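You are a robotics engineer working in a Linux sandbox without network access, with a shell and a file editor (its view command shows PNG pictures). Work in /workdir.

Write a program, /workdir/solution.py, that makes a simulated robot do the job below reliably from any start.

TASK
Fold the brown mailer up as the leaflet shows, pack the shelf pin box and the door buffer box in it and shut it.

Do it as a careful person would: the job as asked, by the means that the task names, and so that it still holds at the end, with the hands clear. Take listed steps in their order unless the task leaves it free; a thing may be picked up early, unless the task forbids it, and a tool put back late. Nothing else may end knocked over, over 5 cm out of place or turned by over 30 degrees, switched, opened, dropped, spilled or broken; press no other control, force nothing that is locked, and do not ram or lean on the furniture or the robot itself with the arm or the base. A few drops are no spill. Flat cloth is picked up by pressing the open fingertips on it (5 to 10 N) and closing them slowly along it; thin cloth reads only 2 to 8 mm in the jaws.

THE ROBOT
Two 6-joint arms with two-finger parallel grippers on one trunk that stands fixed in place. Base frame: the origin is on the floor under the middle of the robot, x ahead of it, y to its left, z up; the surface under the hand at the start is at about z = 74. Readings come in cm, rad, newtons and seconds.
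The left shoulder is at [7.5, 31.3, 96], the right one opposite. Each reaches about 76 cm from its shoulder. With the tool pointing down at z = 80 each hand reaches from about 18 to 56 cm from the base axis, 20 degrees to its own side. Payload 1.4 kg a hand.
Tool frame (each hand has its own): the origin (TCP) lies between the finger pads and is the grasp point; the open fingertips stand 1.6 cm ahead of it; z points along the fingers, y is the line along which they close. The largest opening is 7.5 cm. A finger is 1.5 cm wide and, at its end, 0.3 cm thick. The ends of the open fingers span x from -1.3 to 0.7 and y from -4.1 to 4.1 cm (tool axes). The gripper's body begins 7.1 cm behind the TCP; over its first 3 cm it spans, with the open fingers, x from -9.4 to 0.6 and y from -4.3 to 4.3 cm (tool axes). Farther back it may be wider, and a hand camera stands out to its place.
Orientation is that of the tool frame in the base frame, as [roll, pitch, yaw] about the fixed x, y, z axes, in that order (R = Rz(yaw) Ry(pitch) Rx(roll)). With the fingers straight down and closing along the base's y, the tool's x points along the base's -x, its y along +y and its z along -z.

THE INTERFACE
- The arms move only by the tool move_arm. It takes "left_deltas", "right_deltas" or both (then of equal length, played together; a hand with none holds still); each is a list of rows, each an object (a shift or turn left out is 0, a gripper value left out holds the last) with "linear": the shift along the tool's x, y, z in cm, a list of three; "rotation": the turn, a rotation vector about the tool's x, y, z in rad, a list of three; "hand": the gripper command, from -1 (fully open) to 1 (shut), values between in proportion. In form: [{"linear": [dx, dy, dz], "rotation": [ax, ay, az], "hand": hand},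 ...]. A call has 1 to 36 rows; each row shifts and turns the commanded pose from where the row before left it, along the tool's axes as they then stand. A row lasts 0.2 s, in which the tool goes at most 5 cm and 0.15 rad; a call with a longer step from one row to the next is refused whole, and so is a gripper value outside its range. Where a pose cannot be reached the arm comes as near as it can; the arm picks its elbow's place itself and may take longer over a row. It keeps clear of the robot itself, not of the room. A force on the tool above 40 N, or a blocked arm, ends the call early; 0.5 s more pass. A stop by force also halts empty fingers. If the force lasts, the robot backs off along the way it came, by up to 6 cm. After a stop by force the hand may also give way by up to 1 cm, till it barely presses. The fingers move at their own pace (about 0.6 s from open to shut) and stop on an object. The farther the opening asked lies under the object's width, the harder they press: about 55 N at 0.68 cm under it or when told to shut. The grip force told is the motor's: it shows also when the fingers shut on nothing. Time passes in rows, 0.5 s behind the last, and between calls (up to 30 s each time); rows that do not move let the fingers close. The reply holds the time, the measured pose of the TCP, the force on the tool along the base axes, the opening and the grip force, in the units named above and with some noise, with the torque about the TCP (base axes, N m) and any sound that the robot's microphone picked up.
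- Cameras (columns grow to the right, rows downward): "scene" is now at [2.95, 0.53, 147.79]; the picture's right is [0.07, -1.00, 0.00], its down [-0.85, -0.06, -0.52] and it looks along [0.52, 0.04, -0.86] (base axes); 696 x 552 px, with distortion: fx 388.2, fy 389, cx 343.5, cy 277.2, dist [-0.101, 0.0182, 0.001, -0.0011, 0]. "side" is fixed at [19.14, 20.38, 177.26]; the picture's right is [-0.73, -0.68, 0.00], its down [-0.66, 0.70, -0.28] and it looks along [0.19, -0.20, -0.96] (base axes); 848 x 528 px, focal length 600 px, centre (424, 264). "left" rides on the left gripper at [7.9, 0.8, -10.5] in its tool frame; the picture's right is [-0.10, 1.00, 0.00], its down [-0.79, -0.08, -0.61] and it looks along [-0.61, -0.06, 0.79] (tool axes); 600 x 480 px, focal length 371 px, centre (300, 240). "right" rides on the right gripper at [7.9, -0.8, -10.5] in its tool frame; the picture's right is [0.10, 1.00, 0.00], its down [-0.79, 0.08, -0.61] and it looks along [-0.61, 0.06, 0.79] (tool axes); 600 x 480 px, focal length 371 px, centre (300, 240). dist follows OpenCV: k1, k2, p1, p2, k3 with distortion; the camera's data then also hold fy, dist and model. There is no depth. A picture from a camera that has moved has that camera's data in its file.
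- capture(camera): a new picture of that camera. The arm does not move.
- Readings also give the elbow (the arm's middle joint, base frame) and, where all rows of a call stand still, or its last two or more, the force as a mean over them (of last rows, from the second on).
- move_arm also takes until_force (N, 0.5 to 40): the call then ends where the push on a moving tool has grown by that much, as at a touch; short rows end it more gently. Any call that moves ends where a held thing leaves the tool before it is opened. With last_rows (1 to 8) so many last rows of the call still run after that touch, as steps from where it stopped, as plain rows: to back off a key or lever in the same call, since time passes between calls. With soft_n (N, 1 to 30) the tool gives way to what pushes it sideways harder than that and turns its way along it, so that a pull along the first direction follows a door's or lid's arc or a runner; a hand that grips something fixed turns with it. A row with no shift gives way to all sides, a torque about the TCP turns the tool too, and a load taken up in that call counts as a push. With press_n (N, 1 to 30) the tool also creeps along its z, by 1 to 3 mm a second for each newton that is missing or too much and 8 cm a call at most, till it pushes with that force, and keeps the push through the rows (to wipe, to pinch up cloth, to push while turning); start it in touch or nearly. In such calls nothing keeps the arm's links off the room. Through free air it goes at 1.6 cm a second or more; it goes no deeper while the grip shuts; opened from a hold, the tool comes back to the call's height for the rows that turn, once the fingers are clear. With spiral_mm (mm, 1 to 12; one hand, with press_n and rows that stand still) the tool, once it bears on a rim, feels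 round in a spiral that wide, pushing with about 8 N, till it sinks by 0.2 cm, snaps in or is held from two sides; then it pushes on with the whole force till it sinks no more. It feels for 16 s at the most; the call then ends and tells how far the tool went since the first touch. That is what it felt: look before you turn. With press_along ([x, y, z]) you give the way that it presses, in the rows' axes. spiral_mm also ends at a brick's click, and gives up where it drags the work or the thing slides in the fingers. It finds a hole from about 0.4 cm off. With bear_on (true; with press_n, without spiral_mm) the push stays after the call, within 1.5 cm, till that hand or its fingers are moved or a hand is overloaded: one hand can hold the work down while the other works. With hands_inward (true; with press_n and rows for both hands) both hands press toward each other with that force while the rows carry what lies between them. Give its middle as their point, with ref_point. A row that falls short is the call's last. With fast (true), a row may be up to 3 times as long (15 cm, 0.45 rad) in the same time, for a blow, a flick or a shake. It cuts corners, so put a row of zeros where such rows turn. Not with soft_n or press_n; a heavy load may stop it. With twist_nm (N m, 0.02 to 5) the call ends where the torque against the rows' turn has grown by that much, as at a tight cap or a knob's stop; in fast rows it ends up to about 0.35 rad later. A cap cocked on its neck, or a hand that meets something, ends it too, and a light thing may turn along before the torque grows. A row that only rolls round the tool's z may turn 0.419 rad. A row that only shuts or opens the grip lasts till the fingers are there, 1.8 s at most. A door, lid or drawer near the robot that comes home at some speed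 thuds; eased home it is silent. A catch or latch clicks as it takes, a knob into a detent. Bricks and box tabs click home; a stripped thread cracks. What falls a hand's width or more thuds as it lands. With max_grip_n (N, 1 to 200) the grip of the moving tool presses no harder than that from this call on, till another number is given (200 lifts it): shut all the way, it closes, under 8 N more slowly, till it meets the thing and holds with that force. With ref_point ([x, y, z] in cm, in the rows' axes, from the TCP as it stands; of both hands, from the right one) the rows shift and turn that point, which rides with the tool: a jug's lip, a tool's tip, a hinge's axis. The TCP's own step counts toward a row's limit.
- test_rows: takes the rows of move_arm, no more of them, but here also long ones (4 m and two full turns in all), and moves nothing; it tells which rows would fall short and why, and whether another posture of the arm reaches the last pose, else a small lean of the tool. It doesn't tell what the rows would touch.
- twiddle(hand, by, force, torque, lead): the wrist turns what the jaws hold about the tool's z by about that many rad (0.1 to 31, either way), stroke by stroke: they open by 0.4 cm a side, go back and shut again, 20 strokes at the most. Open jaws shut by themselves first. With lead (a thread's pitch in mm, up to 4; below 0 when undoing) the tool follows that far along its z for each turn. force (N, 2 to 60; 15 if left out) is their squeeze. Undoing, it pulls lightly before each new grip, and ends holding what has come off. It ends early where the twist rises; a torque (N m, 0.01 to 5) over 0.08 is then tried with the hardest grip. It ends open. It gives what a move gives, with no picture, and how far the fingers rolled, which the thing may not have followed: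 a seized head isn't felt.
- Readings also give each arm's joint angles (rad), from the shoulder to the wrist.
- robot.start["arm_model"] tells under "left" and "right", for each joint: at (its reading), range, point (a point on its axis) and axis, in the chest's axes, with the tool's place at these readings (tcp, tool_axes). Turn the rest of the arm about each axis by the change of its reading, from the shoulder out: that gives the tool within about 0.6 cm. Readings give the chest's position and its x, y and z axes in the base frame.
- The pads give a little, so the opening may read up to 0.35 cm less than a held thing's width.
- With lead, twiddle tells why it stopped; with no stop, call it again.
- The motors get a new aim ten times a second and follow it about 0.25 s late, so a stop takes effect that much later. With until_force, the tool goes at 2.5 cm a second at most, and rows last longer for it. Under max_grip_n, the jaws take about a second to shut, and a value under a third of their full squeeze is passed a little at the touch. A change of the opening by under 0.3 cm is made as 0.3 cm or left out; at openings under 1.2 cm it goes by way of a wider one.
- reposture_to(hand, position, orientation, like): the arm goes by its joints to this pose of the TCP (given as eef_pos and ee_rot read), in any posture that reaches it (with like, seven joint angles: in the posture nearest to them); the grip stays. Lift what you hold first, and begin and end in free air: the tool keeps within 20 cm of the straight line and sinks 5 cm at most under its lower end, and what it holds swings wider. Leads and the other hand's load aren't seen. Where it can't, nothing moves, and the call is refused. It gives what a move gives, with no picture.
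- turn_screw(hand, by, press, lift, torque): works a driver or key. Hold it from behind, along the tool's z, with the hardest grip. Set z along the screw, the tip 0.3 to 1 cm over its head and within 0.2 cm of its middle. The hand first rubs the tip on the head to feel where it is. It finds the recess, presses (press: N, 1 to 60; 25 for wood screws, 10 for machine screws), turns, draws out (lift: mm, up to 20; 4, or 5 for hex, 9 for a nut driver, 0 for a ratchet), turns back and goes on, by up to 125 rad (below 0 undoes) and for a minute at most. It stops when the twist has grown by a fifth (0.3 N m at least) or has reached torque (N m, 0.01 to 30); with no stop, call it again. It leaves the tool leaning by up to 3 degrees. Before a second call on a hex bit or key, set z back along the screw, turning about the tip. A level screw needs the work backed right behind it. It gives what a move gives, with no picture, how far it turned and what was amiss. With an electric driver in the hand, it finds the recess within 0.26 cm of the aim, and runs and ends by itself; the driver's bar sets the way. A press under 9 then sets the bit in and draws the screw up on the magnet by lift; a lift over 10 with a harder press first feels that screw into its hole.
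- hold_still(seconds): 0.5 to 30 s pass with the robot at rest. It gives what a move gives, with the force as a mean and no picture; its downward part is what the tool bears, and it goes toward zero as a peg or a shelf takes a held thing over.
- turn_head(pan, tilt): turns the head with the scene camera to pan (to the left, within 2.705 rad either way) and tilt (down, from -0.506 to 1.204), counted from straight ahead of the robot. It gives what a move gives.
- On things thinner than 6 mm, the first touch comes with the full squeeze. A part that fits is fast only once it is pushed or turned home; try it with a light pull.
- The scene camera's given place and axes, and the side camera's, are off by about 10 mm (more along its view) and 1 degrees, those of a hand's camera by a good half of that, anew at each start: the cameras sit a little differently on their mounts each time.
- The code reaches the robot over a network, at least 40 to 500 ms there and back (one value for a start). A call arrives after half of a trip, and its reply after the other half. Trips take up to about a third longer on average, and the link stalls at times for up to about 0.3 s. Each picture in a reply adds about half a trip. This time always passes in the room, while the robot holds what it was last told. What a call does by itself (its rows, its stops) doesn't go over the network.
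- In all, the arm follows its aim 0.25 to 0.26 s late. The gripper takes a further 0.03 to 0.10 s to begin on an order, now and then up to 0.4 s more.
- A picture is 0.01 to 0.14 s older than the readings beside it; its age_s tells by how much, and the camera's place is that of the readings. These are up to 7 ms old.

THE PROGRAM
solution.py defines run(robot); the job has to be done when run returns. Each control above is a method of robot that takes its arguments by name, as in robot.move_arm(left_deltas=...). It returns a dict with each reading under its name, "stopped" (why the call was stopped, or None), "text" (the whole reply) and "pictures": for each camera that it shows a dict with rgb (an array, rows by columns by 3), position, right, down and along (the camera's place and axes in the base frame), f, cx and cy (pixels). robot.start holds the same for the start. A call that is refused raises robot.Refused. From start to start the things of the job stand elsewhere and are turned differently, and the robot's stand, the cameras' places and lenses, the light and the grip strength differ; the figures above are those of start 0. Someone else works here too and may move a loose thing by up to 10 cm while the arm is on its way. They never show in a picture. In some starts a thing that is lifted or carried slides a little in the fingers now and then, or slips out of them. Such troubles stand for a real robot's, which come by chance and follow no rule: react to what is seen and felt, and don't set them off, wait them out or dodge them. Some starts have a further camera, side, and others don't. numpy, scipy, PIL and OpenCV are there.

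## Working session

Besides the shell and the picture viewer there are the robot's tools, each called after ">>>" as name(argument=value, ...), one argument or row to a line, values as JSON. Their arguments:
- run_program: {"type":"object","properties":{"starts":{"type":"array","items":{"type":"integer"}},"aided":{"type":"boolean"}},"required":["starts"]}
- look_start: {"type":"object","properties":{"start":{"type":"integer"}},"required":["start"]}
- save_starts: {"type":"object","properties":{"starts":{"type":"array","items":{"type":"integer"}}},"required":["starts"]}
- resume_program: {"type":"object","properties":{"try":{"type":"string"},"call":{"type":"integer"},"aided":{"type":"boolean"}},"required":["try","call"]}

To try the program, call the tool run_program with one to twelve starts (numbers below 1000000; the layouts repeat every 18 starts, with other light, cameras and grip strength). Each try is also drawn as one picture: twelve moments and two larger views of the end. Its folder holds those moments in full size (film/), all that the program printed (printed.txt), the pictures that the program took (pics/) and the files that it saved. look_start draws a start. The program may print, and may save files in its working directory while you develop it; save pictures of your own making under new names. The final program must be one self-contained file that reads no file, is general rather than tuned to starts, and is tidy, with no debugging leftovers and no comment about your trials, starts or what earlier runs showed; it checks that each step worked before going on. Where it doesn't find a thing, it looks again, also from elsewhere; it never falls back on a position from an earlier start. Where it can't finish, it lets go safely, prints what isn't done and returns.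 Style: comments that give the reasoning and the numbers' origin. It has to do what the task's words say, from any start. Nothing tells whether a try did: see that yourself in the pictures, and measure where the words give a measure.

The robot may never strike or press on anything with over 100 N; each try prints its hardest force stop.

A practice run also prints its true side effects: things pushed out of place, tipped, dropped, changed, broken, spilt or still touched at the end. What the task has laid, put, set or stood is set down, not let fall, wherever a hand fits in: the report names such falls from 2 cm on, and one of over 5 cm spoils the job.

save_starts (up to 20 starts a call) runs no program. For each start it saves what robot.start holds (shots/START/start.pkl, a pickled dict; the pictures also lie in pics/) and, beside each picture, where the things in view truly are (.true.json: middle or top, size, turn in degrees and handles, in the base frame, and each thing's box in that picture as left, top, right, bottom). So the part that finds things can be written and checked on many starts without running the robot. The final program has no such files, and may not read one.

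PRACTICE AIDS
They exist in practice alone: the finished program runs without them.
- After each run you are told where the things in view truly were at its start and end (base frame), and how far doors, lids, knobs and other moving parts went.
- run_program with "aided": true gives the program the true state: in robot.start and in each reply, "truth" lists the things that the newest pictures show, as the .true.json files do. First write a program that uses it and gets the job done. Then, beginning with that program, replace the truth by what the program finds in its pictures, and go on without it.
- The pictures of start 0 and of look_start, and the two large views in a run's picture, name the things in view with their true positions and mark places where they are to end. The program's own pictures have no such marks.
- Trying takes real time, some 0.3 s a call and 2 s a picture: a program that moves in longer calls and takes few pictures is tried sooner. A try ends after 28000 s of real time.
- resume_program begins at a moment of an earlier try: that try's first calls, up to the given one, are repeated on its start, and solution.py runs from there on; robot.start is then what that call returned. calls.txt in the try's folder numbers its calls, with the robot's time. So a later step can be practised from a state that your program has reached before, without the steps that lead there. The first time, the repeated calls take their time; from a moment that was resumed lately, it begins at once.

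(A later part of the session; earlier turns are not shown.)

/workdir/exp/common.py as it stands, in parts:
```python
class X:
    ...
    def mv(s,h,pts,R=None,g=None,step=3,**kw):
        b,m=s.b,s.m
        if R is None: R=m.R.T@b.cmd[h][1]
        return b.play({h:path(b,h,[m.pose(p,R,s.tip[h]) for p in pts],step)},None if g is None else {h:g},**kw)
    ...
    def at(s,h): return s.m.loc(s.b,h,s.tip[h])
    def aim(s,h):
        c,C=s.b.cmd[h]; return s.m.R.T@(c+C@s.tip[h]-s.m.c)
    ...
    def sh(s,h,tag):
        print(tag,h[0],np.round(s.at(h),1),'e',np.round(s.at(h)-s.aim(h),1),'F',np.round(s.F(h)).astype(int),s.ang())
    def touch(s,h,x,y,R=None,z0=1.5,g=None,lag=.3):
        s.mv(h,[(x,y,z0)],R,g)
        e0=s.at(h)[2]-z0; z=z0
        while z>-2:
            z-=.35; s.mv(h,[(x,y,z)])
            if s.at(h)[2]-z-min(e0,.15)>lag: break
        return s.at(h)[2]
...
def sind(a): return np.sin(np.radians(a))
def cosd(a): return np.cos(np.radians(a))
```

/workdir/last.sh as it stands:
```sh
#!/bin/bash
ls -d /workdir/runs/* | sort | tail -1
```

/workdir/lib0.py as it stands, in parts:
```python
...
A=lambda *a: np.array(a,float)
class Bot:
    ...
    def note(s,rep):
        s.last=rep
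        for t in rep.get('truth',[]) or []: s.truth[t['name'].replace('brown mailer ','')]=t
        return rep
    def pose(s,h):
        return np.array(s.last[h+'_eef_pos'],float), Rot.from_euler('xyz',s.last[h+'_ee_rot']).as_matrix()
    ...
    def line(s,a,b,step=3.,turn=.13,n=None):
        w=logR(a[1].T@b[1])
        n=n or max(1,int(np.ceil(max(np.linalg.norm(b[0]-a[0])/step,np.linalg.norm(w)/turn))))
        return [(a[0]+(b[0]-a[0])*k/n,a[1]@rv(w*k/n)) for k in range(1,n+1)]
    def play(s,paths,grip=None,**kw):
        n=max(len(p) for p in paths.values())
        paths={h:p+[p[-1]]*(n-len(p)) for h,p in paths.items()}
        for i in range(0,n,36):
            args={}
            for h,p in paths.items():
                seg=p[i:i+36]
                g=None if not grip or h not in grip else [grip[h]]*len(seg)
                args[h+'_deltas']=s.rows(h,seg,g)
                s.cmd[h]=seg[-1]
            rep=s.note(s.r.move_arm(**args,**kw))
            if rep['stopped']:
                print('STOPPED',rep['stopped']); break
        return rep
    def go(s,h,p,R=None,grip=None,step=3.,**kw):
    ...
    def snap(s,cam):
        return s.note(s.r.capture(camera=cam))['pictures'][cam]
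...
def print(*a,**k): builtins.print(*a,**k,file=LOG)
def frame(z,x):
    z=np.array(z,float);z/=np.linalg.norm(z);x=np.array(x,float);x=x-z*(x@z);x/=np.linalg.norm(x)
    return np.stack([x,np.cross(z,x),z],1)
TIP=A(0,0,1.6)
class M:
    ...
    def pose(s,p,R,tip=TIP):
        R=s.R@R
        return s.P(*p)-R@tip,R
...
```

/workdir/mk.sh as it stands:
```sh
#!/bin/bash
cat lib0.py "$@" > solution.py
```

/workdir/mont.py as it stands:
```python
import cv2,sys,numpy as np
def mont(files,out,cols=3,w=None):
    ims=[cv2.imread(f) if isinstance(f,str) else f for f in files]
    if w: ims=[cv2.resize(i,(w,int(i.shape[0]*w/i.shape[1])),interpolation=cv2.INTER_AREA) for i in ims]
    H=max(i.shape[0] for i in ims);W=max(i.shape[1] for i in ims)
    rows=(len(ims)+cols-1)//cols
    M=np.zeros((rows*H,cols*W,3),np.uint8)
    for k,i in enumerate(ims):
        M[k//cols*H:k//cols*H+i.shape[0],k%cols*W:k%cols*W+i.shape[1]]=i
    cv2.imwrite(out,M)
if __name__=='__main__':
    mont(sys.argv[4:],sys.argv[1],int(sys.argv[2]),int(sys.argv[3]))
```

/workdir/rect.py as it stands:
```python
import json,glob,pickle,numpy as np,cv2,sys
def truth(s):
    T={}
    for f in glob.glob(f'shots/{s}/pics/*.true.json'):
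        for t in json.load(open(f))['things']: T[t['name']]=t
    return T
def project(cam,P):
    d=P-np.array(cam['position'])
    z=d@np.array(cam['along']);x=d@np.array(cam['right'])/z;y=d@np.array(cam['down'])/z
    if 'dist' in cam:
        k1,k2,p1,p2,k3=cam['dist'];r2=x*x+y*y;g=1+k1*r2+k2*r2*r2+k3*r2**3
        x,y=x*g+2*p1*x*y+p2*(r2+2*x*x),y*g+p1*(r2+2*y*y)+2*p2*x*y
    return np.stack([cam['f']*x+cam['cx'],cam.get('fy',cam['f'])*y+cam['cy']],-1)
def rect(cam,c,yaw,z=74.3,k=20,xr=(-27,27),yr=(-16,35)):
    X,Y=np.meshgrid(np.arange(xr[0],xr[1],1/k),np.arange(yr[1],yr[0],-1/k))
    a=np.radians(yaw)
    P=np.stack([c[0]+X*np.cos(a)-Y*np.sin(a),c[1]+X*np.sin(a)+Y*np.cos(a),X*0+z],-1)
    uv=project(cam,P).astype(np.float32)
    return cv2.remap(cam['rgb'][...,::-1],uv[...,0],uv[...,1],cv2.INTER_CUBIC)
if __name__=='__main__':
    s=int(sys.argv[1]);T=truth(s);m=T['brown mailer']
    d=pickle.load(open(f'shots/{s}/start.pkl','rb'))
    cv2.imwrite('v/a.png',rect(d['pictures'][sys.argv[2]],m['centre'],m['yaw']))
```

View /workdir/v/a.png

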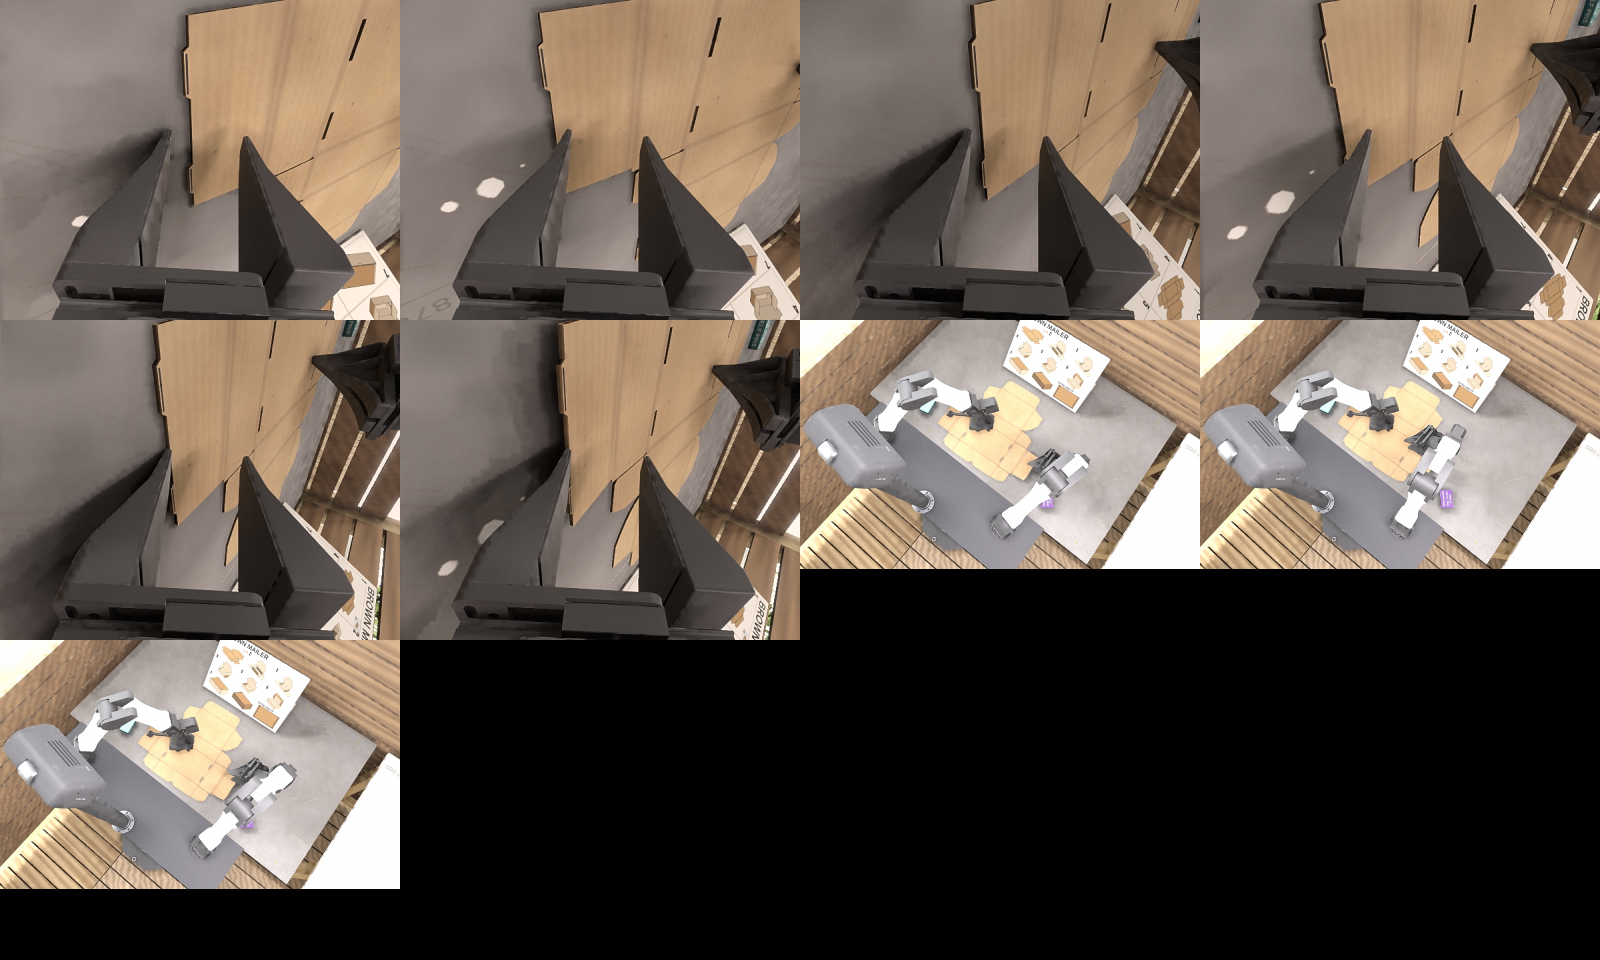

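```bash
cd /workdir; python3 - <<'E'
s=open('lib0.py').read()
s=s.replace("        s.last=rep\n","        if 'left_eef_pos' in rep: s.last=rep\n")
open('lib0.py','w').write(s)
E
cat >> exp/common.py <<'E'
Z=A(0,0,1)
def swing(x,h,H,n,L,end,xdir,lean=12,pre=.8,r1=None,verbose=True):
    H=A(*H);n=A(*n)
    R=frame(-n*sind(lean)-Z*cosd(lean),xdir)
    x.tip[h]=TIP+A(0,.3,0)*np.sign(-(R[:,1]@n))
    p=H+n*(L+1.2)
    x.mv(h,[(p[0],p[1],max(x.aim(h)[2],9)),],R,1)
    z=x.touch(h,p[0],p[1])
    x.mv(h,[H+n*(L-pre)+Z*(z-.1)],step=.6); x.sh(h,'pushed')
    r1=r1 or L-1.5
    prev=0
    for a in [10,25,45,70]+[end]:
        pts=[]
        for t in np.linspace(prev,a,5)[1:]:
            r=np.interp(t,[30,70],[L-pre,r1]); pts.append(H+n*r*cosd(t)+Z*(z+r*sind(t)))
        x.mv(h,pts); prev=a
        if verbose or a==end: x.sh(h,'a%d'%a)
    return z,r1
E
cat > exp/e4.py <<'E'
def run(robot):
    x=X(robot); b=x.b
    x.mv('right',[(25,0,20)]); x.mv('left',[(-25,0,20)]); b.snap('scene');b.snap('side')
    RL=frame([.6,-.1,-1],[-1,0,0])
    x.mv('left',[(-4,3,10)],RL,1); z=x.touch('left',-4,3); x.mv('left',[(-4,3,z-.8)]); x.sh('left','hold')
    z,r=swing(x,'right',(4,-6.65,0),(0,-1,0),6.3,90,(1,0,0))
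    b.snap('side')
    for a in (90,105,120):
        x.mv('right',[(4,-6.65-r*cosd(a),z+r*sind(a))],step=1); x.sh('right','to %d'%a)
        x.mv('right',[(4,-6.65-r*cosd(55),z+r*sind(65))],step=1); x.sh('right','  back')
    robot.hold_still(seconds=20); x.sh('right','20 s')
    x.mv('right',[(4,-10,12),(20,0,12)]); b.snap('side')
    z,r=swing(x,'right',(10.5,9.8,0),(1,0,0),6.1,90,(0,-1,0))
    x.mv('right',[(14,9.8,6)]); x.sh('right','  back');b.snap('side')
    x.mv('right',[(16,9.8,10)])
    z,r=swing(x,'right',(10.8,0,0),(1,0,0),13.0,80,(0,-1,0),r1=11)
    b.snap('side')
    x.mv('right',[(20,0,11)]); x.sh('right','  back');b.snap('side')
    b.snap('scene')
E
./mk.sh exp/common.py exp/e4.py
```

```text
(no output)
```

>>> run_program(
  starts=[11],
  aided=true,
)

```text
start 11: the program ran to its end; ended at 92 s after 55 calls; force stops 0; side effects: spares is still touched; picture: runs/005_start11/film.png
truly, at the start (base frame, cm): brown mailer middle [33.2, -1.3, 74.1], turned -87.0 degrees; shelf pin box middle [29.4, 31.2, 74.9], turned 13.0 degrees; brown mailer inside top [33.6, -1.2, 74.3], turned -87.0 degrees; door buffer box middle [28.2, -37.7, 74.9], turned 40.0 degrees; brown mailer left outer wall middle [32.4, 12.7, 74.1], turned to 0.0 degrees (shut 90.0, open 0.0); brown mailer right wall top middle [34.3, -18.7, 74.1], turned to 0.0 degrees (shut 90.0, open 0.0); brown mailer left wall top middle [32.2, 16.2, 74.1], turned to 0.0 degrees (shut 90.0, open 0.0); brown mailer right inner wall middle [34.5, -22.1, 74.1], turned to 0.0 degrees (shut 90.0, open 0.0); brown mailer right outer wall middle [34.1, -15.2, 74.1], turned to 0.0 degrees (shut 90.0, open 0.0); brown mailer left inner wall middle [32.0, 19.6,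 74.1], turned to 0.0 degrees (shut 90.0, open 0.0); brown mailer left front ear middle [22.8, 11.6, 74.1], turned to -0.0 degrees (shut 90.0, open 0.0); brown mailer right back ear middle [43.7, -14.1, 74.1], turned to 0.0 degrees (shut 90.0, open 0.0); brown mailer left back ear middle [42.1, 12.8, 74.1], turned to 0.0 degrees (shut 90.0, open 0.0); brown mailer right front ear middle [24.4, -15.3, 74.1], turned to -0.0 degrees (shut 90.0, open 0.0); brown mailer front wall middle [23.5, -1.8, 74.1], turned to 0.0 degrees (shut 90.0, open 0.0); brown mailer back wall middle [43.0, -0.7, 74.1], turned to -0.0 degrees (shut 90.0, open 0.0)
truly, at the end (base frame, cm): brown mailer middle [33.2, -1.3, 74.1], turned -87.0 degrees; shelf pin box middle [29.4, 31.2, 74.9], turned 13.0 degrees; brown mailer inside top [33.6, -1.3, 74.3], turned -87.0 degrees; door buffer box middle [28.2, -37.7, 74.9], turned 40.0 degrees; brown mailer back wall middle [43.0, -0.8, 74.1], turned to 0.0 degrees (shut 90.0, open 0.0); brown mailer left outer wall middle [32.4, 12.6, 74.1], turned to 0.0 degrees (shut 90.0, open 0.0); brown mailer left back ear middle [42.1, 12.7, 74.1], turned to 0.0 degrees (shut 90.0, open 0.0); brown mailer left wall top middle [32.2, 16.1, 74.2], turned to -0.0 degrees (shut 90.0, open 0.0); brown mailer front wall middle [23.5, -1.9, 74.2], turned to -0.0 degrees (shut 90.0, open 0.0); brown mailer left front ear middle [22.8, 11.5, 74.1], turned to 0.0 degrees (shut 90.0, open 0.0); brown mailer left inner wall middle [32.0, 19.5, 74.2], turned to -0.0 degrees (shut 90.0, open 0.0); brown mailer lid middle [52.6, -0.2, 74.1], turned to -0.0 degrees (shut 90.0, open 0.0); brown mailer left lid wing middle [52.1, 11.8, 74.1], turned to 0.0 degrees (shut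 90.0, open 0.0); brown mailer right inner wall middle [34.5, -22.2, 74.2], turned to -0.0 degrees (shut 90.0, open 0.0); brown mailer right outer wall middle [34.1, -15.3, 74.2], turned to 0.0 degrees (shut 90.0, open 0.0); brown mailer right wall top middle [34.3, -18.8, 74.2], turned to -0.0 degrees (shut 90.0, open 0.0)
truly, parts that move: brown mailer left outer wall turns from 90 (shut) to 0 (open) degrees: 0 at the start, 0 to 0 on the way, 0 at the end; brown mailer right wall top turns from 90 (shut) to 0 (open) degrees: 0 at the start, 0 to 0 on the way, -0 at the end; brown mailer left wall top turns from 90 (shut) to 0 (open) degrees: 0 at the start, 0 to 0 on the way, -0 at the end; brown mailer right inner wall turns from 90 (shut) to 0 (open) degrees: 0 at the start, 0 to 0 on the way, -0 at the end; brown mailer right outer wall turns from 90 (shut) to 0 (open) degrees: 0 at the start, 0 to 0 on the way, 0 at the end; brown mailer left inner wall turns from 90 (shut) to 0 (open) degrees: 0 at the start, 0 to 0 on the way, -0 at the end; brown mailer left front ear turns from 90 (shut) to 0 (open) degrees: -0 at the start, -0 to -0 on the way, 0 at the end; brown mailer right back ear turns from 90 (shut) to 0 (open) degrees: 0 at the start, 0 to 0 on the way, 0 at the end
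```

```bash
cd /workdir; d=$(./last.sh); cat $d/log.txt | cut -c1-200; python3 mont.py v/a.png 3 560 $(ls $d/pics/*.png | grep -v '/000' | tail -6)
```

```text
hold l [-4.   2.9  0.5] e [ 0.  -0.1  0.7] F [-7 -4 19] M 0.0 0.0 0.1 y-87 t0 
pushed r [  3.9 -12.2  13.6] e [-0.1 -0.   6.1] F [ 2 -1 -1] M 0.0 0.0 0.1 y-87 t0 
a10 r [  4.  -12.1  14.7] e [ 0.  -0.   6.1] F [-2  0 -2] M 0.0 0.0 0.1 y-87 t0 
a25 r [  4.  -11.6  16.1] e [0.  0.1 6.2] F [ 0 -1 -1] M 0.0 0.0 0.1 y-87 t0 
a45 r [  4.1 -10.3  17.5] e [0.1 0.1 6.2] F [ 3 -2 -1] M 0.0 0.0 0.1 y-87 t0 
a70 r [ 4.  -8.2 18.5] e [-0.   0.1  6.3] F [ 3 -2 -2] M 0.0 0.0 0.1 y-87 t0 
a90 r [ 4.  -6.6 18.7] e [-0.   0.1  6.3] F [ 3 -2 -1] M 0.0 0.0 0.1 y-87 t0 
to 90 r [ 4.  -6.6 18.7] e [-0.   0.1  6.3] F [ 1 -3 -1] M 0.0 0.0 0.1 y-87 t0 
  back r [ 4.1 -9.3 18.2] e [0.1 0.1 6.2] F [-3  2  0] M 0.0 0.0 0.1 y-87 t0 
to 105 r [ 4.1 -5.4 18.5] e [ 0.1 -0.   6.3] F [ 3 -2 -2] M 0.0 0.0 0.1 y-87 t0 
  back r [ 4.1 -9.3 18.1] e [0.1 0.1 6.2] F [-3  2  0] M 0.0 0.0 0.1 y-87 t0 
to 120 r [ 4.1 -4.3 18.1] e [ 0.1 -0.   6.3] F [ 2 -3 -1] M 0.0 0.0 0.1 y-87 t0 
  back r [ 3.8 -9.3 18.1] e [-0.2  0.1  6.2] F [-2  1  1] M 0.0 0.0 0.1 y-87 t0 
20 s r [ 3.8 -9.3 18.1] e [-0.2  0.1  6.2] F [-2  1  1] M 0.0 0.0 0.1 y-87 t0 
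pushed r [15.9 10.  13.5] e [0.1 0.2 6. ] F [ 1 -2 -2] M 0.0 0.0 0.1 y-87 t0 
a10 r [15.9  9.9 14.5] e [0.1 0.1 6. ] F [ 0  0 -2] M 0.0 0.0 0.1 y-87 t0 
a25 r [15.5  9.9 15.9] e [0.2 0.1 6.1] F [ 1 -3 -2] M 0.0 0.0 0.1 y-87 t0 
a45 r [14.1  9.9 17.4] e [0.  0.1 6.3] F [ 1 -1  0] M 0.0 0.0 0.1 y-87 t0 
a70 r [12.1  9.9 18.1] e [0.  0.1 6.3] F [ 1 -5 -2] M 0.0 0.0 0.1 y-87 t0 
a90 r [10.5 10.  18.4] e [-0.   0.2  6.2] F [ 2 -5 -1] M 0.0 0.0 0.1 y-87 t0 
  back r [14.   9.8 12. ] e [-0. -0.  6.] F [-1  4  1] M 0.0 0.0 0.1 y-87 t0 
pushed r [23.2  0.  13.4] e [0.2 0.  6.1] F [ 0  1 -2] M 0.0 0.0 0.1 y-87 t0 
a10 r [23.   0.1 15.6] e [0.2 0.1 6.2] F [ 1 -1 -1] M 0.0 0.0 0.1 y-87 t0 
a25 r [22.   0.1 18.6] e [0.2 0.1 6.1] F [ 1 -1 -2] M 0.0 0.0 0.1 y-87 t0 
a45 r [19.3  0.2 21.8] e [0.2 0.2 6.2] F [ 0 -3 -1] M 0.0 0.0 0.1 y-87 t0 
a70 r [14.6  0.1 23.9] e [0.  0.1 6.2] F [ 3 -5 -2] M 0.0 0.0 0.1 y-87 t0 
a80 r [12.7  0.1 24.6] e [-0.   0.1  6.4] F [ 2 -4 -2] M 0.0 0.0 0.1 y-87 t0 
  back r [20.2  0.1 17.4] e [0.2 0.1 6.4] F [0 0 2] M 0.0 0.0 0.1 y-87 t0 
```

View /workdir/v/a.png

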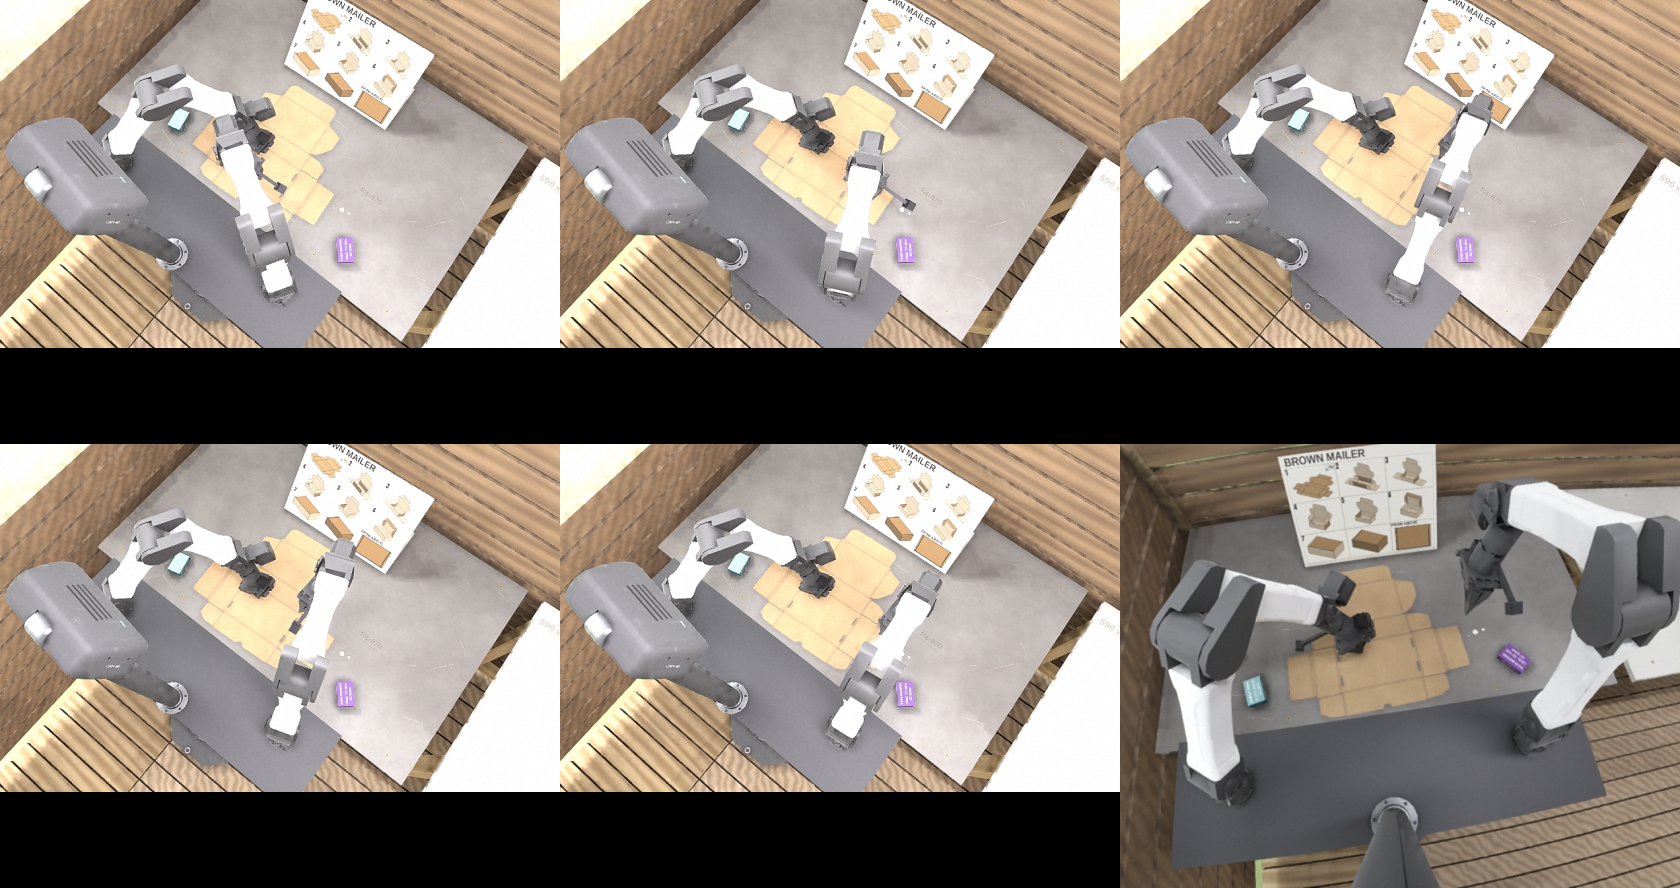

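```bash
cd /workdir; python3 - <<'E'
s=open('lib0.py').read()
s=s.replace("""            if rep['stopped']:
                print('STOPPED',rep['stopped']); break
""","""            extra=[l for l in rep['text'].split('\\n') if not l.startswith(('clock','left_','right_','chest','head pan','left joints','right joints','truth'))]
            if extra: print('   TEXT',extra)
            for h in paths:
                if np.linalg.norm(s.pose(h)[0]-s.cmd[h][0])>2.2 or rep['stopped']:
                    print('   resync',h,s.pose(h)[0]-s.cmd[h][0]); s.cmd[h]=s.pose(h)
            if rep['stopped']:
                print('STOPPED',rep['stopped']); break
""")
open('lib0.py','w').write(s)
s=open('exp/e4.py').read()
s=s.replace("x.mv('left',[(-4,3,10)],RL,1); z=x.touch('left',-4,3); x.mv('left',[(-4,3,z-.8)])","x.mv('left',[(-7,4,10)],RL,1); z=x.touch('left',-7,4); x.mv('left',[(-7,4,z-.9)])")
s=s.replace("frame([.6,-.1,-1]","frame([.8,-.3,-1]")
open('exp/e4.py','w').write(s)
E
./mk.sh exp/common.py exp/e4.py
```

```text
(no output)
```

>>> run_program(
  starts=[11],
  aided=true,
)

```text
start 11: the program ran to its end; ended at 96 s after 67 calls; force stops 0; side effects: spares is still touched; picture: runs/006_start11/film.png
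truly, at the start (base frame, cm): brown mailer middle [33.2, -1.3, 74.1], turned -87.0 degrees; shelf pin box middle [29.4, 31.2, 74.9], turned 13.0 degrees; brown mailer inside top [33.6, -1.2, 74.3], turned -87.0 degrees; door buffer box middle [28.2, -37.7, 74.9], turned 40.0 degrees; brown mailer left outer wall middle [32.4, 12.7, 74.1], turned to 0.0 degrees (shut 90.0, open 0.0); brown mailer right wall top middle [34.3, -18.7, 74.1], turned to 0.0 degrees (shut 90.0, open 0.0); brown mailer left wall top middle [32.2, 16.2, 74.1], turned to 0.0 degrees (shut 90.0, open 0.0); brown mailer right inner wall middle [34.5, -22.1, 74.1], turned to 0.0 degrees (shut 90.0, open 0.0); brown mailer right outer wall middle [34.1, -15.2, 74.1], turned to 0.0 degrees (shut 90.0, open 0.0); brown mailer left inner wall middle [32.0, 19.6, 74.1], turned to 0.0 degrees (shut 90.0, open 0.0); brown mailer left front ear middle [22.8, 11.6, 74.1], turned to -0.0 degrees (shut 90.0, open 0.0); brown mailer right back ear middle [43.7, -14.1, 74.1], turned to 0.0 degrees (shut 90.0, open 0.0); brown mailer left back ear middle [42.1, 12.8, 74.1], turned to 0.0 degrees (shut 90.0, open 0.0); brown mailer right front ear middle [24.4, -15.3, 74.1], turned to -0.0 degrees (shut 90.0, open 0.0); brown mailer front wall middle [23.5, -1.8, 74.1], turned to 0.0 degrees (shut 90.0, open 0.0); brown mailer back wall middle [43.0, -0.7, 74.1], turned to -0.0 degrees (shut 90.0, open 0.0)
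truly, at the end (base frame, cm): brown mailer middle [33.2, -1.5, 74.1], turned -87.0 degrees; shelf pin box middle [29.4, 31.2, 74.9], turned 13.0 degrees; brown mailer inside top [33.6, -1.5, 74.3], turned -87.0 degrees; door buffer box middle [28.2, -37.7, 74.9], turned 40.0 degrees; brown mailer left back ear middle [42.0, 12.5, 74.2], turned to 0.0 degrees (shut 90.0, open 0.0); brown mailer left outer wall middle [32.3, 12.5, 74.1], turned to 0.0 degrees (shut 90.0, open 0.0); brown mailer back wall middle [43.0, -0.9, 74.2], turned to 0.0 degrees (shut 90.0, open 0.0); brown mailer left wall top middle [32.1, 15.9, 74.2], turned to -0.0 degrees (shut 90.0, open 0.0); brown mailer right inner wall middle [34.4, -22.4, 74.2], turned to 0.0 degrees (shut 90.0, open 0.0); brown mailer right wall top middle [34.2, -19.0, 74.2], turned to -0.0 degrees (shut 90.0, open 0.0); brown mailer left inner wall middle [31.9, 19.4, 74.2], turned to -0.0 degrees (shut 90.0, open 0.0); brown mailer right outer wall middle [34.0, -15.5, 74.2], turned to 0.0 degrees (shut 90.0, open 0.0); brown mailer left front ear middle [22.7, 11.4, 74.1], turned to 0.0 degrees (shut 90.0, open 0.0); brown mailer left lid wing middle [52.0, 11.7, 74.2], turned to 0.0 degrees (shut 90.0, open 0.0); brown mailer front wall middle [23.4, -2.1, 74.2], turned to -0.0 degrees (shut 90.0, open 0.0); brown mailer lid middle [52.6, -0.3, 74.2], turned to -0.0 degrees (shut 90.0, open 0.0)
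truly, parts that move: brown mailer left outer wall turns from 90 (shut) to 0 (open) degrees: 0 at the start, 0 to 0 on the way, 0 at the end; brown mailer right wall top turns from 90 (shut) to 0 (open) degrees: 0 at the start, 0 to 0 on the way, -0 at the end; brown mailer left wall top turns from 90 (shut) to 0 (open) degrees: 0 at the start, 0 to 0 on the way, -0 at the end; brown mailer right inner wall turns from 90 (shut) to 0 (open) degrees: 0 at the start, 0 to 0 on the way, 0 at the end; brown mailer right outer wall turns from 90 (shut) to 0 (open) degrees: 0 at the start, 0 to 0 on the way, 0 at the end; brown mailer left inner wall turns from 90 (shut) to 0 (open) degrees: 0 at the start, 0 to 0 on the way, -0 at the end; brown mailer left front ear turns from 90 (shut) to 0 (open) degrees: -0 at the start, -0 to -0 on the way, 0 at the end; brown mailer right back ear turns from 90 (shut) to 0 (open) degrees: 0 at the start, 0 to 0 on the way, 0 at the end
```

```bash
cd /workdir; d=$(./last.sh); cat $d/log.txt | cut -c1-300; python3 mont.py v/a.png 3 560 $(ls $d/pics/*.png | grep -v '/000' | tail -6)
```

```text
hold l [-7.   3.8  0.6] e [-0.  -0.2  0.8] F [-8 -2 18] M 0.0 0.0 0.1 y-87 t0 
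   TEXT ["right hand out of reach, approached as far as the arm can: row 5 (row 5: the arm would meet the robot's body; short by 0.7 cm and 0.0 rad)"]
   resync right [-0.02 -0.07  6.13]
   TEXT ["right hand out of reach, approached as far as the arm can: row 1 (row 1: the arm would meet the robot's body; short by 2.2 cm and 0.0 rad)"]
   resync right [-0.04 -0.09  6.46]
pushed r [  4.1 -12.2   7.4] e [ 0.1 -0.  -0.1] F [ 2 -3  0] M 0.0 0.0 0.1 y-87 t0 
a10 r [  3.9 -12.1   8.3] e [-0.1 -0.  -0.2] F [-1  0 -2] M 0.0 0.0 0.1 y-87 t0 
a25 r [  3.8 -11.6   9.7] e [-0.2  0.1 -0.2] F [ 0 -1 -1] M 0.0 0.0 0.1 y-87 t0 
a45 r [  3.9 -10.3  11.1] e [-0.1  0.1 -0.2] F [ 2 -2  0] M 0.0 0.0 0.1 y-87 t0 
a70 r [ 3.8 -8.2 12. ] e [-0.2  0.1 -0.1] F [2 0 0] M 0.0 0.0 0.1 y-87 t0 
a90 r [ 3.8 -6.5 12.4] e [-0.2  0.1 -0. ] F [ 3 -3  0] M 0.0 0.0 0.1 y-87 t0 
to 90 r [ 3.8 -6.5 12.4] e [-0.2  0.1 -0. ] F [ 3 -2  0] M 0.0 0.0 0.1 y-87 t0 
  back r [ 3.9 -9.3 11.9] e [-0.1  0.1 -0.1] F [-2  2 -1] M 0.0 0.0 0.1 y-87 t0 
to 105 r [ 3.9 -5.4 12.2] e [-0.1  0.  -0. ] F [ 4 -3 -1] M 0.0 0.0 0.1 y-87 t0 
  back r [ 3.9 -9.4 11.8] e [-0.1  0.1 -0.2] F [-2  1  0] M 0.0 0.0 0.1 y-87 t0 
to 120 r [ 3.8 -4.2 11.7] e [-0.2  0.  -0. ] F [ 3 -2  0] M 0.0 0.0 0.1 y-87 t0 
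  back r [ 3.8 -9.4 11.8] e [-0.2  0.  -0.2] F [-3  2  0] M 0.1 -0.0 0.1 y-87 t0 
20 s r [ 3.8 -9.4 11.8] e [-0.2  0.  -0.2] F [-3  2  0] M 0.1 -0.0 0.1 y-87 t0 
pushed r [17.3  9.9 -0.2] e [1.5 0.1 0.2] F [10 -2 12] M 0.1 -0.0 0.1 y-87 t0 
a10 r [15.8  9.9  0.4] e [ 0.1  0.1 -0.2] F [ 0  4 -2] M 0.1 -0.0 0.1 y-87 t0 
a25 r [15.4  9.9  1.7] e [ 0.1  0.1 -0.3] F [-1  1 -1] M 0.1 -0.0 0.1 y-87 t0 
a45 r [14.2  9.9  3. ] e [ 0.1  0.1 -0.3] F [ 0  1 -2] M 0.1 -0.0 0.1 y-87 t0 
a70 r [12.1 10.   3.9] e [ 0.   0.2 -0.1] F [ 2 -4  0] M 0.2 -0.0 0.1 y-87 t0 
a90 r [10.5 10.   4.4] e [-0.   0.2  0.1] F [ 1 -4  0] M 0.2 -0.0 0.1 y-87 t0 
  back r [13.8  9.9  6. ] e [-0.2  0.1 -0. ] F [-2  4 -1] M 0.2 -0.0 0.1 y-87 t0 
pushed r [24.6  0.1 -0.3] e [1.6 0.1 0.2] F [10  3 15] M 0.2 -0.0 0.1 y-87 t0 
a10 r [22.9  0.1  1.7] e [ 0.1  0.1 -0.1] F [ 0  3 -3] M 0.2 -0.0 0.1 y-87 t0 
a25 r [21.9  0.1  4.8] e [ 0.   0.1 -0. ] F [ 0  0 -2] M 0.2 -0.0 0.1 y-87 t0 
a45 r [19.1  0.2  7.8] e [ 0.   0.2 -0.1] F [ 1  0 -2] M 0.2 -0.0 0.1 y-87 t0 
a70 r [14.5  0.1  9.9] e [-0.   0.1 -0.1] F [ 0  0 -3] M 0.2 -0.0 0.1 y-87 t0 
a80 r [12.5  0.1 10.5] e [-0.2  0.1  0. ] F [ 2 -2  0] M 0.2 -0.0 0.1 y-87 t0 
  back r [19.9  0.2 10.9] e [-0.1  0.2 -0.1] F [ 0  4 -1] M 0.2 -0.0 0.1 y-87 t0 
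```

```bash
cd /workdir; cat > kin.py <<'E'
import numpy as np, pickle
from scipy.spatial.transform import Rotation as Rot
def rv(v):
    a=np.sqrt(v[0]*v[0]+v[1]*v[1]+v[2]*v[2])
    if a<1e-12: return np.eye(3)
    x,y,z=v/a;K=np.array([[0,-z,y],[z,0,-x],[-y,x,0]])
    return np.eye(3)+np.sin(a)*K+(1-np.cos(a))*K@K
def logR(R): return Rot.from_matrix(R).as_rotvec()
J=[0,1,3,4,5,6]
class Chain:
    def __init__(s,m,chest=np.array([0,0,96.])):
        s.q0=np.array(m['at'])[J];s.pt=np.array(m['point'])[J]+chest;s.ax=np.array(m['axis'])[J]
        s.ax/=np.linalg.norm(s.ax,axis=1)[:,None]
        s.rng=np.array(m['range'])[J];s.p=np.array(m['tcp'])+chest;s.R=np.array(m['tool_axes']).T
    def fk(s,q):
        R=np.eye(3);t=np.zeros(3);P=[];W=[]
        for i in range(6):
            p=R@s.pt[i]+t;w=R@s.ax[i];P.append(p);W.append(w)
            Q=rv(w*(q[i]-s.q0[i]));R=Q@R;t=Q@(t-p)+p
        return R@s.p+t,R@s.R,np.array(P),np.array(W)
    def ik(s,p,R,q=None):
        q=s.q0.copy() if q is None else q.copy()
        for it in range(60):
            a,B,P,W=s.fk(q)
            e=np.r_[p-a,20*logR(R@B.T)]
            if np.abs(e).max()<.01: break
            Jm=np.r_[np.cross(W,a-P).T,20*W.T]
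            dq=np.linalg.solve(Jm.T@Jm+.5*np.eye(6),Jm.T@e);dq*=min(1,.4/np.abs(dq).max())
            q=np.clip(q+dq,s.rng[:,0],s.rng[:,1])
        return q,np.linalg.norm(e)
E
cat > t2.py <<'E'
from kin import *
import cv2
np.set_printoptions(precision=2,suppress=True,linewidth=150)
from rect import project,truth
from mont import mont
d=pickle.load(open('shots/11/start.pkl','rb'))
for h in ('left','right'):
    c=Chain(d['arm_model'][h]); a,B,P,W=c.fk(np.array([0,0,np.pi/2,np.pi/2,np.pi/2,0])); print(h,a,B.round(3).tolist(),P.tolist() and P.round(2).tolist(),W.round(3).tolist())
def top(cam,z,k=4):
    Y,X=np.meshgrid(np.arange(65,-65,-1/k),np.arange(100,-10,-1/k))
    uv=project(cam,np.stack([X,Y,X*0+z],-1)).astype(np.float32)
    o=cv2.remap(cam['rgb'][...,::-1],uv[...,0],uv[...,1],cv2.INTER_LINEAR)
    for x in range(0,100,10): cv2.line(o,(0,(100-x)*k),(999,(100-x)*k),(0,160,0) if x else (0,0,255),1)
    for y in range(-60,61,10): cv2.line(o,((65-y)*k,0),((65-y)*k,999),(0,160,0) if y else (0,0,255),1)
    return o
ims=[]
for s in (2,13):
    d=pickle.load(open(f'shots/{s}/start.pkl','rb'))
    ims+=[top(d['pictures']['scene'],89.3)[280:],top(d['pictures']['side'],89.3)[280:]]
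mont(ims,'v/a.png',2)
ims=[]
for s in range(18):
    d=pickle.load(open(f'shots/{s}/start.pkl','rb'))
    ims.append(top(d['pictures']['side'],74,k=3)[:300,20:-20])
    cv2.putText(ims[-1],str(s),(5,20),0,.7,(0,0,255),2)
mont(ims,'v/b.png',5)
E
python3 t2.py
```

```text
left [ 28.1   30.   104.37] [[-1.0, 0.0, -0.0], [0.0, 1.0, -0.0], [0.0, -0.0, -1.0]] [[6.0, 30.0, 91.91], [8.0, 30.0, 96.0], [8.0, 30.0, 122.4], [32.5, 30.0, 128.4], [36.45, 30.0, 121.0], [32.51, 30.0, 117.47]] [[0.0, 0.0, -1.0], [0.0, 1.0, 0.0], [0.0, 1.0, -0.0], [0.0, 1.0, -0.0], [1.0, -0.0, -0.0], [0.0, 0.0, 1.0]]
right [ 28.1  -30.   104.38] [[-1.0, -0.0, 0.0], [-0.0, 1.0, -0.0], [0.0, -0.0, -1.0]] [[6.0, -30.0, 91.91], [8.0, -30.0, 96.0], [7.99, -30.0, 122.4], [32.5, -29.99, 128.4], [36.45, -30.0, 121.0], [32.5, -30.0, 117.47]] [[0.0, 0.0, 1.0], [-0.0, 1.0, 0.0], [-0.0, 1.0, -0.0], [-0.0, 1.0, -0.0], [-1.0, -0.0, -0.0], [0.0, -0.0, -1.0]]
```

View /workdir/v/a.png

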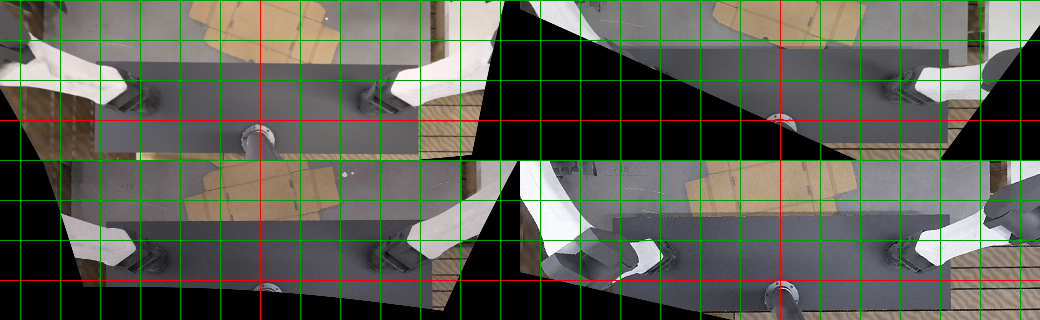

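View /workdir/v/b.png

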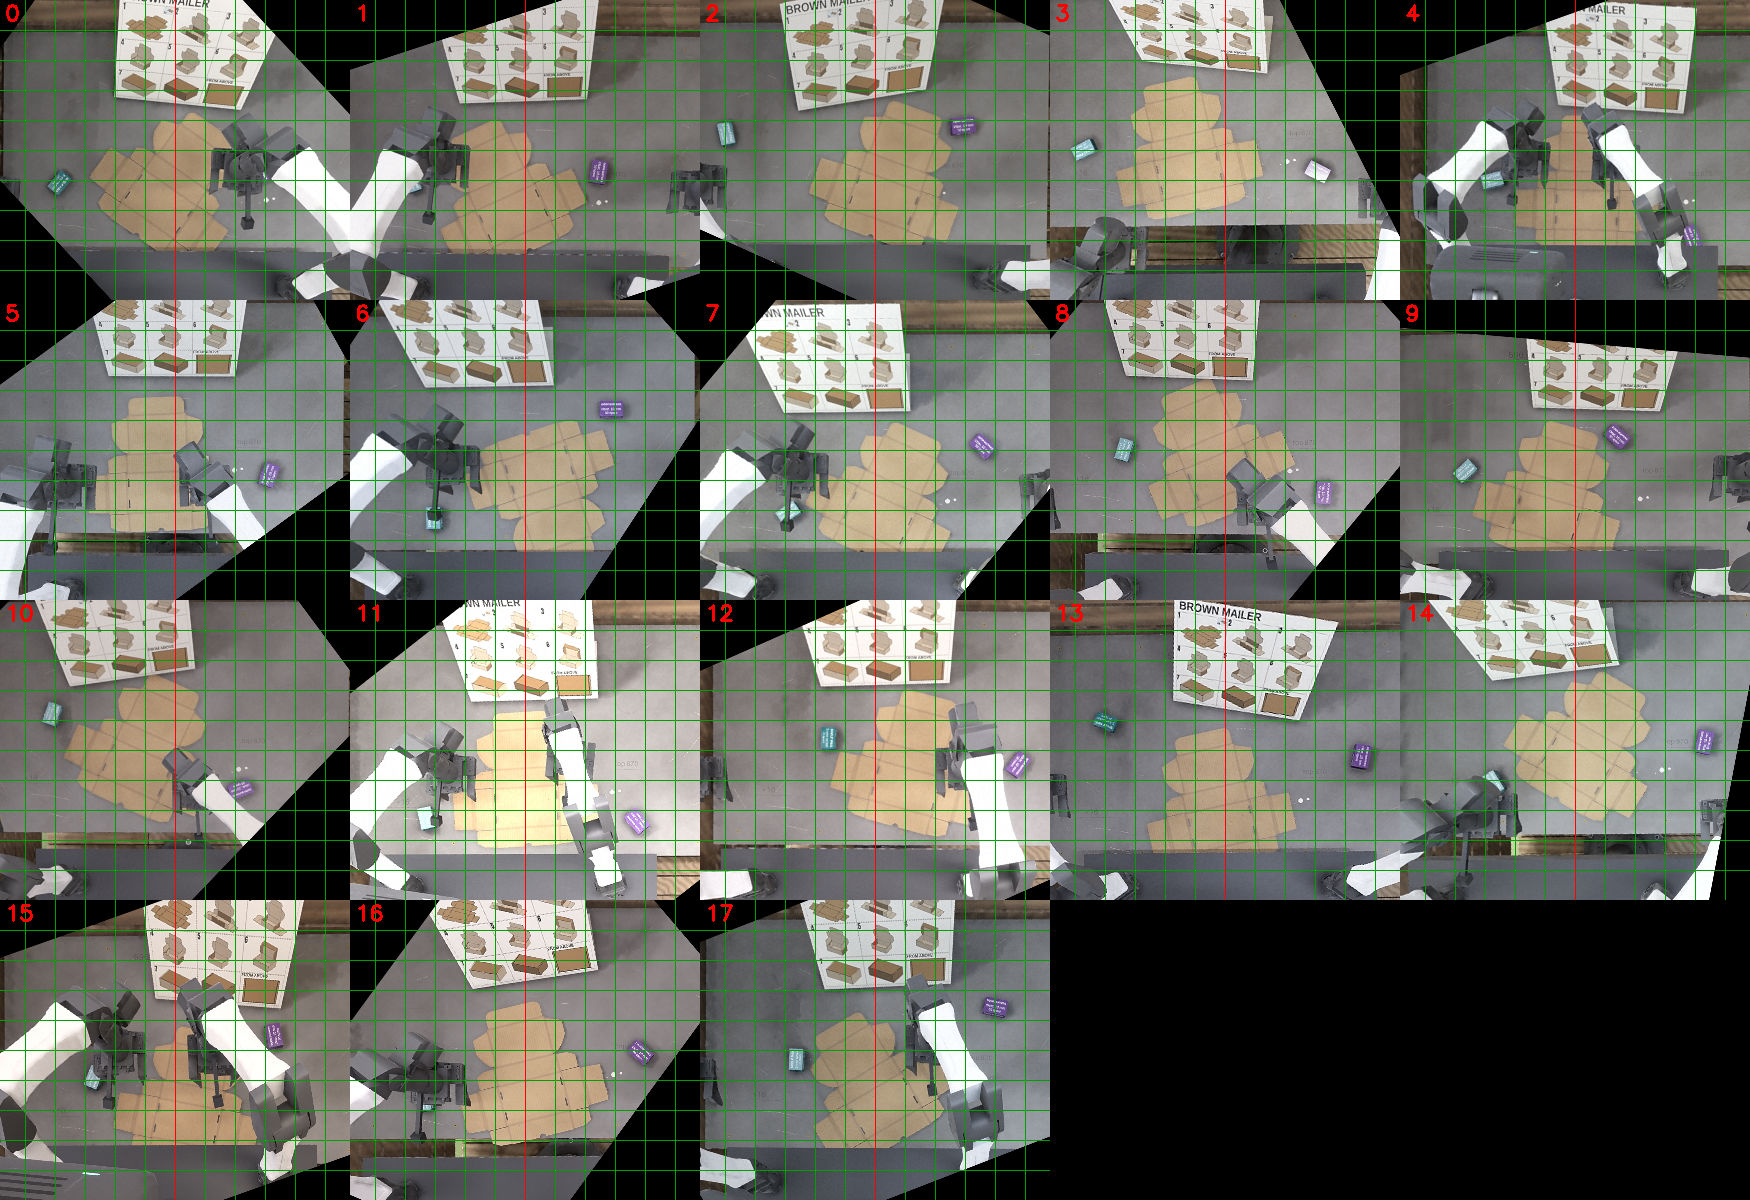

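```bash
cd /workdir; python3 - <<'E'
s=open('exp/common.py').read()
s=s.replace("""    x.mv(h,[H+n*(L-pre)+Z*(z-.1)],step=.6); x.sh(h,'pushed')
""","""    x.mv(h,[H+n*(L+1.2-(1.2+pre)*min(k/6,1))+Z*(z+.05+.03*k) for k in range(1,11)]); x.sh(h,'pushed')
    z+=.3
""")
s=s.replace("for t in np.linspace(prev,a,5)[1:]:","for t in np.linspace(prev,a,8)[1:]:")
s=s.replace("Z*(z+r*sind(t))","Z*(z-.3*min(t/20,1)+r*sind(t))").replace("return z,r1","return z-.3,r1")
open('exp/common.py','w').write(s)
E
cat > exp/e5.py <<'E'
def run(robot):
    x=X(robot); b=x.b
    x.mv('right',[(25,0,20)]); x.mv('left',[(-25,0,20)]); b.snap('scene');b.snap('side')
    RL=frame([.4,.1,-1],[-1,0,0])
    x.mv('left',[(-5,4,10)],RL,1); z=x.touch('left',-5,4); x.mv('left',[(-5,4,z-.3)]); x.sh('left','hold')
    x.mv('left',[(-5,9,z-.3)],step=.5); x.sh('left','drag')
    x.m=M(b); p=x.at('left')
    x.mv('left',[(p[0],p[1],z-.8)]); x.sh('left','hold')
    z,r=swing(x,'right',(10.5,9.8,0),(1,0,0),6.1,90,(0,-1,0))
    x.mv('right',[(14,9.8,6)]); x.sh('right','  back');b.snap('side')
    x.mv('right',[(16,9.8,10)])
    z,r=swing(x,'right',(5,-6.65,0),(0,-1,0),6.3,90,(1,0,0),lean=8)
    b.snap('side')
    for a in (90,105,120):
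        x.mv('right',[(5,-6.65-r*cosd(a),z+r*sind(a))],step=1); x.sh('right','to %d'%a)
        x.mv('right',[(5,-6.65-r*cosd(55),z+r*sind(65))],step=1); x.sh('right','  back')
    robot.hold_still(seconds=20); x.sh('right','20 s')
    x.mv('right',[(5,-10,12),(20,0,12)]); b.snap('side')
    z,r=swing(x,'right',(10.8,0,0),(1,0,0),13.0,80,(0,-1,0),r1=11)
    b.snap('side')
    x.mv('right',[(20,0,11)]); x.sh('right','  back');b.snap('side')
    b.snap('scene')
E
./mk.sh exp/common.py exp/e5.py
```

```text
(no output)
```

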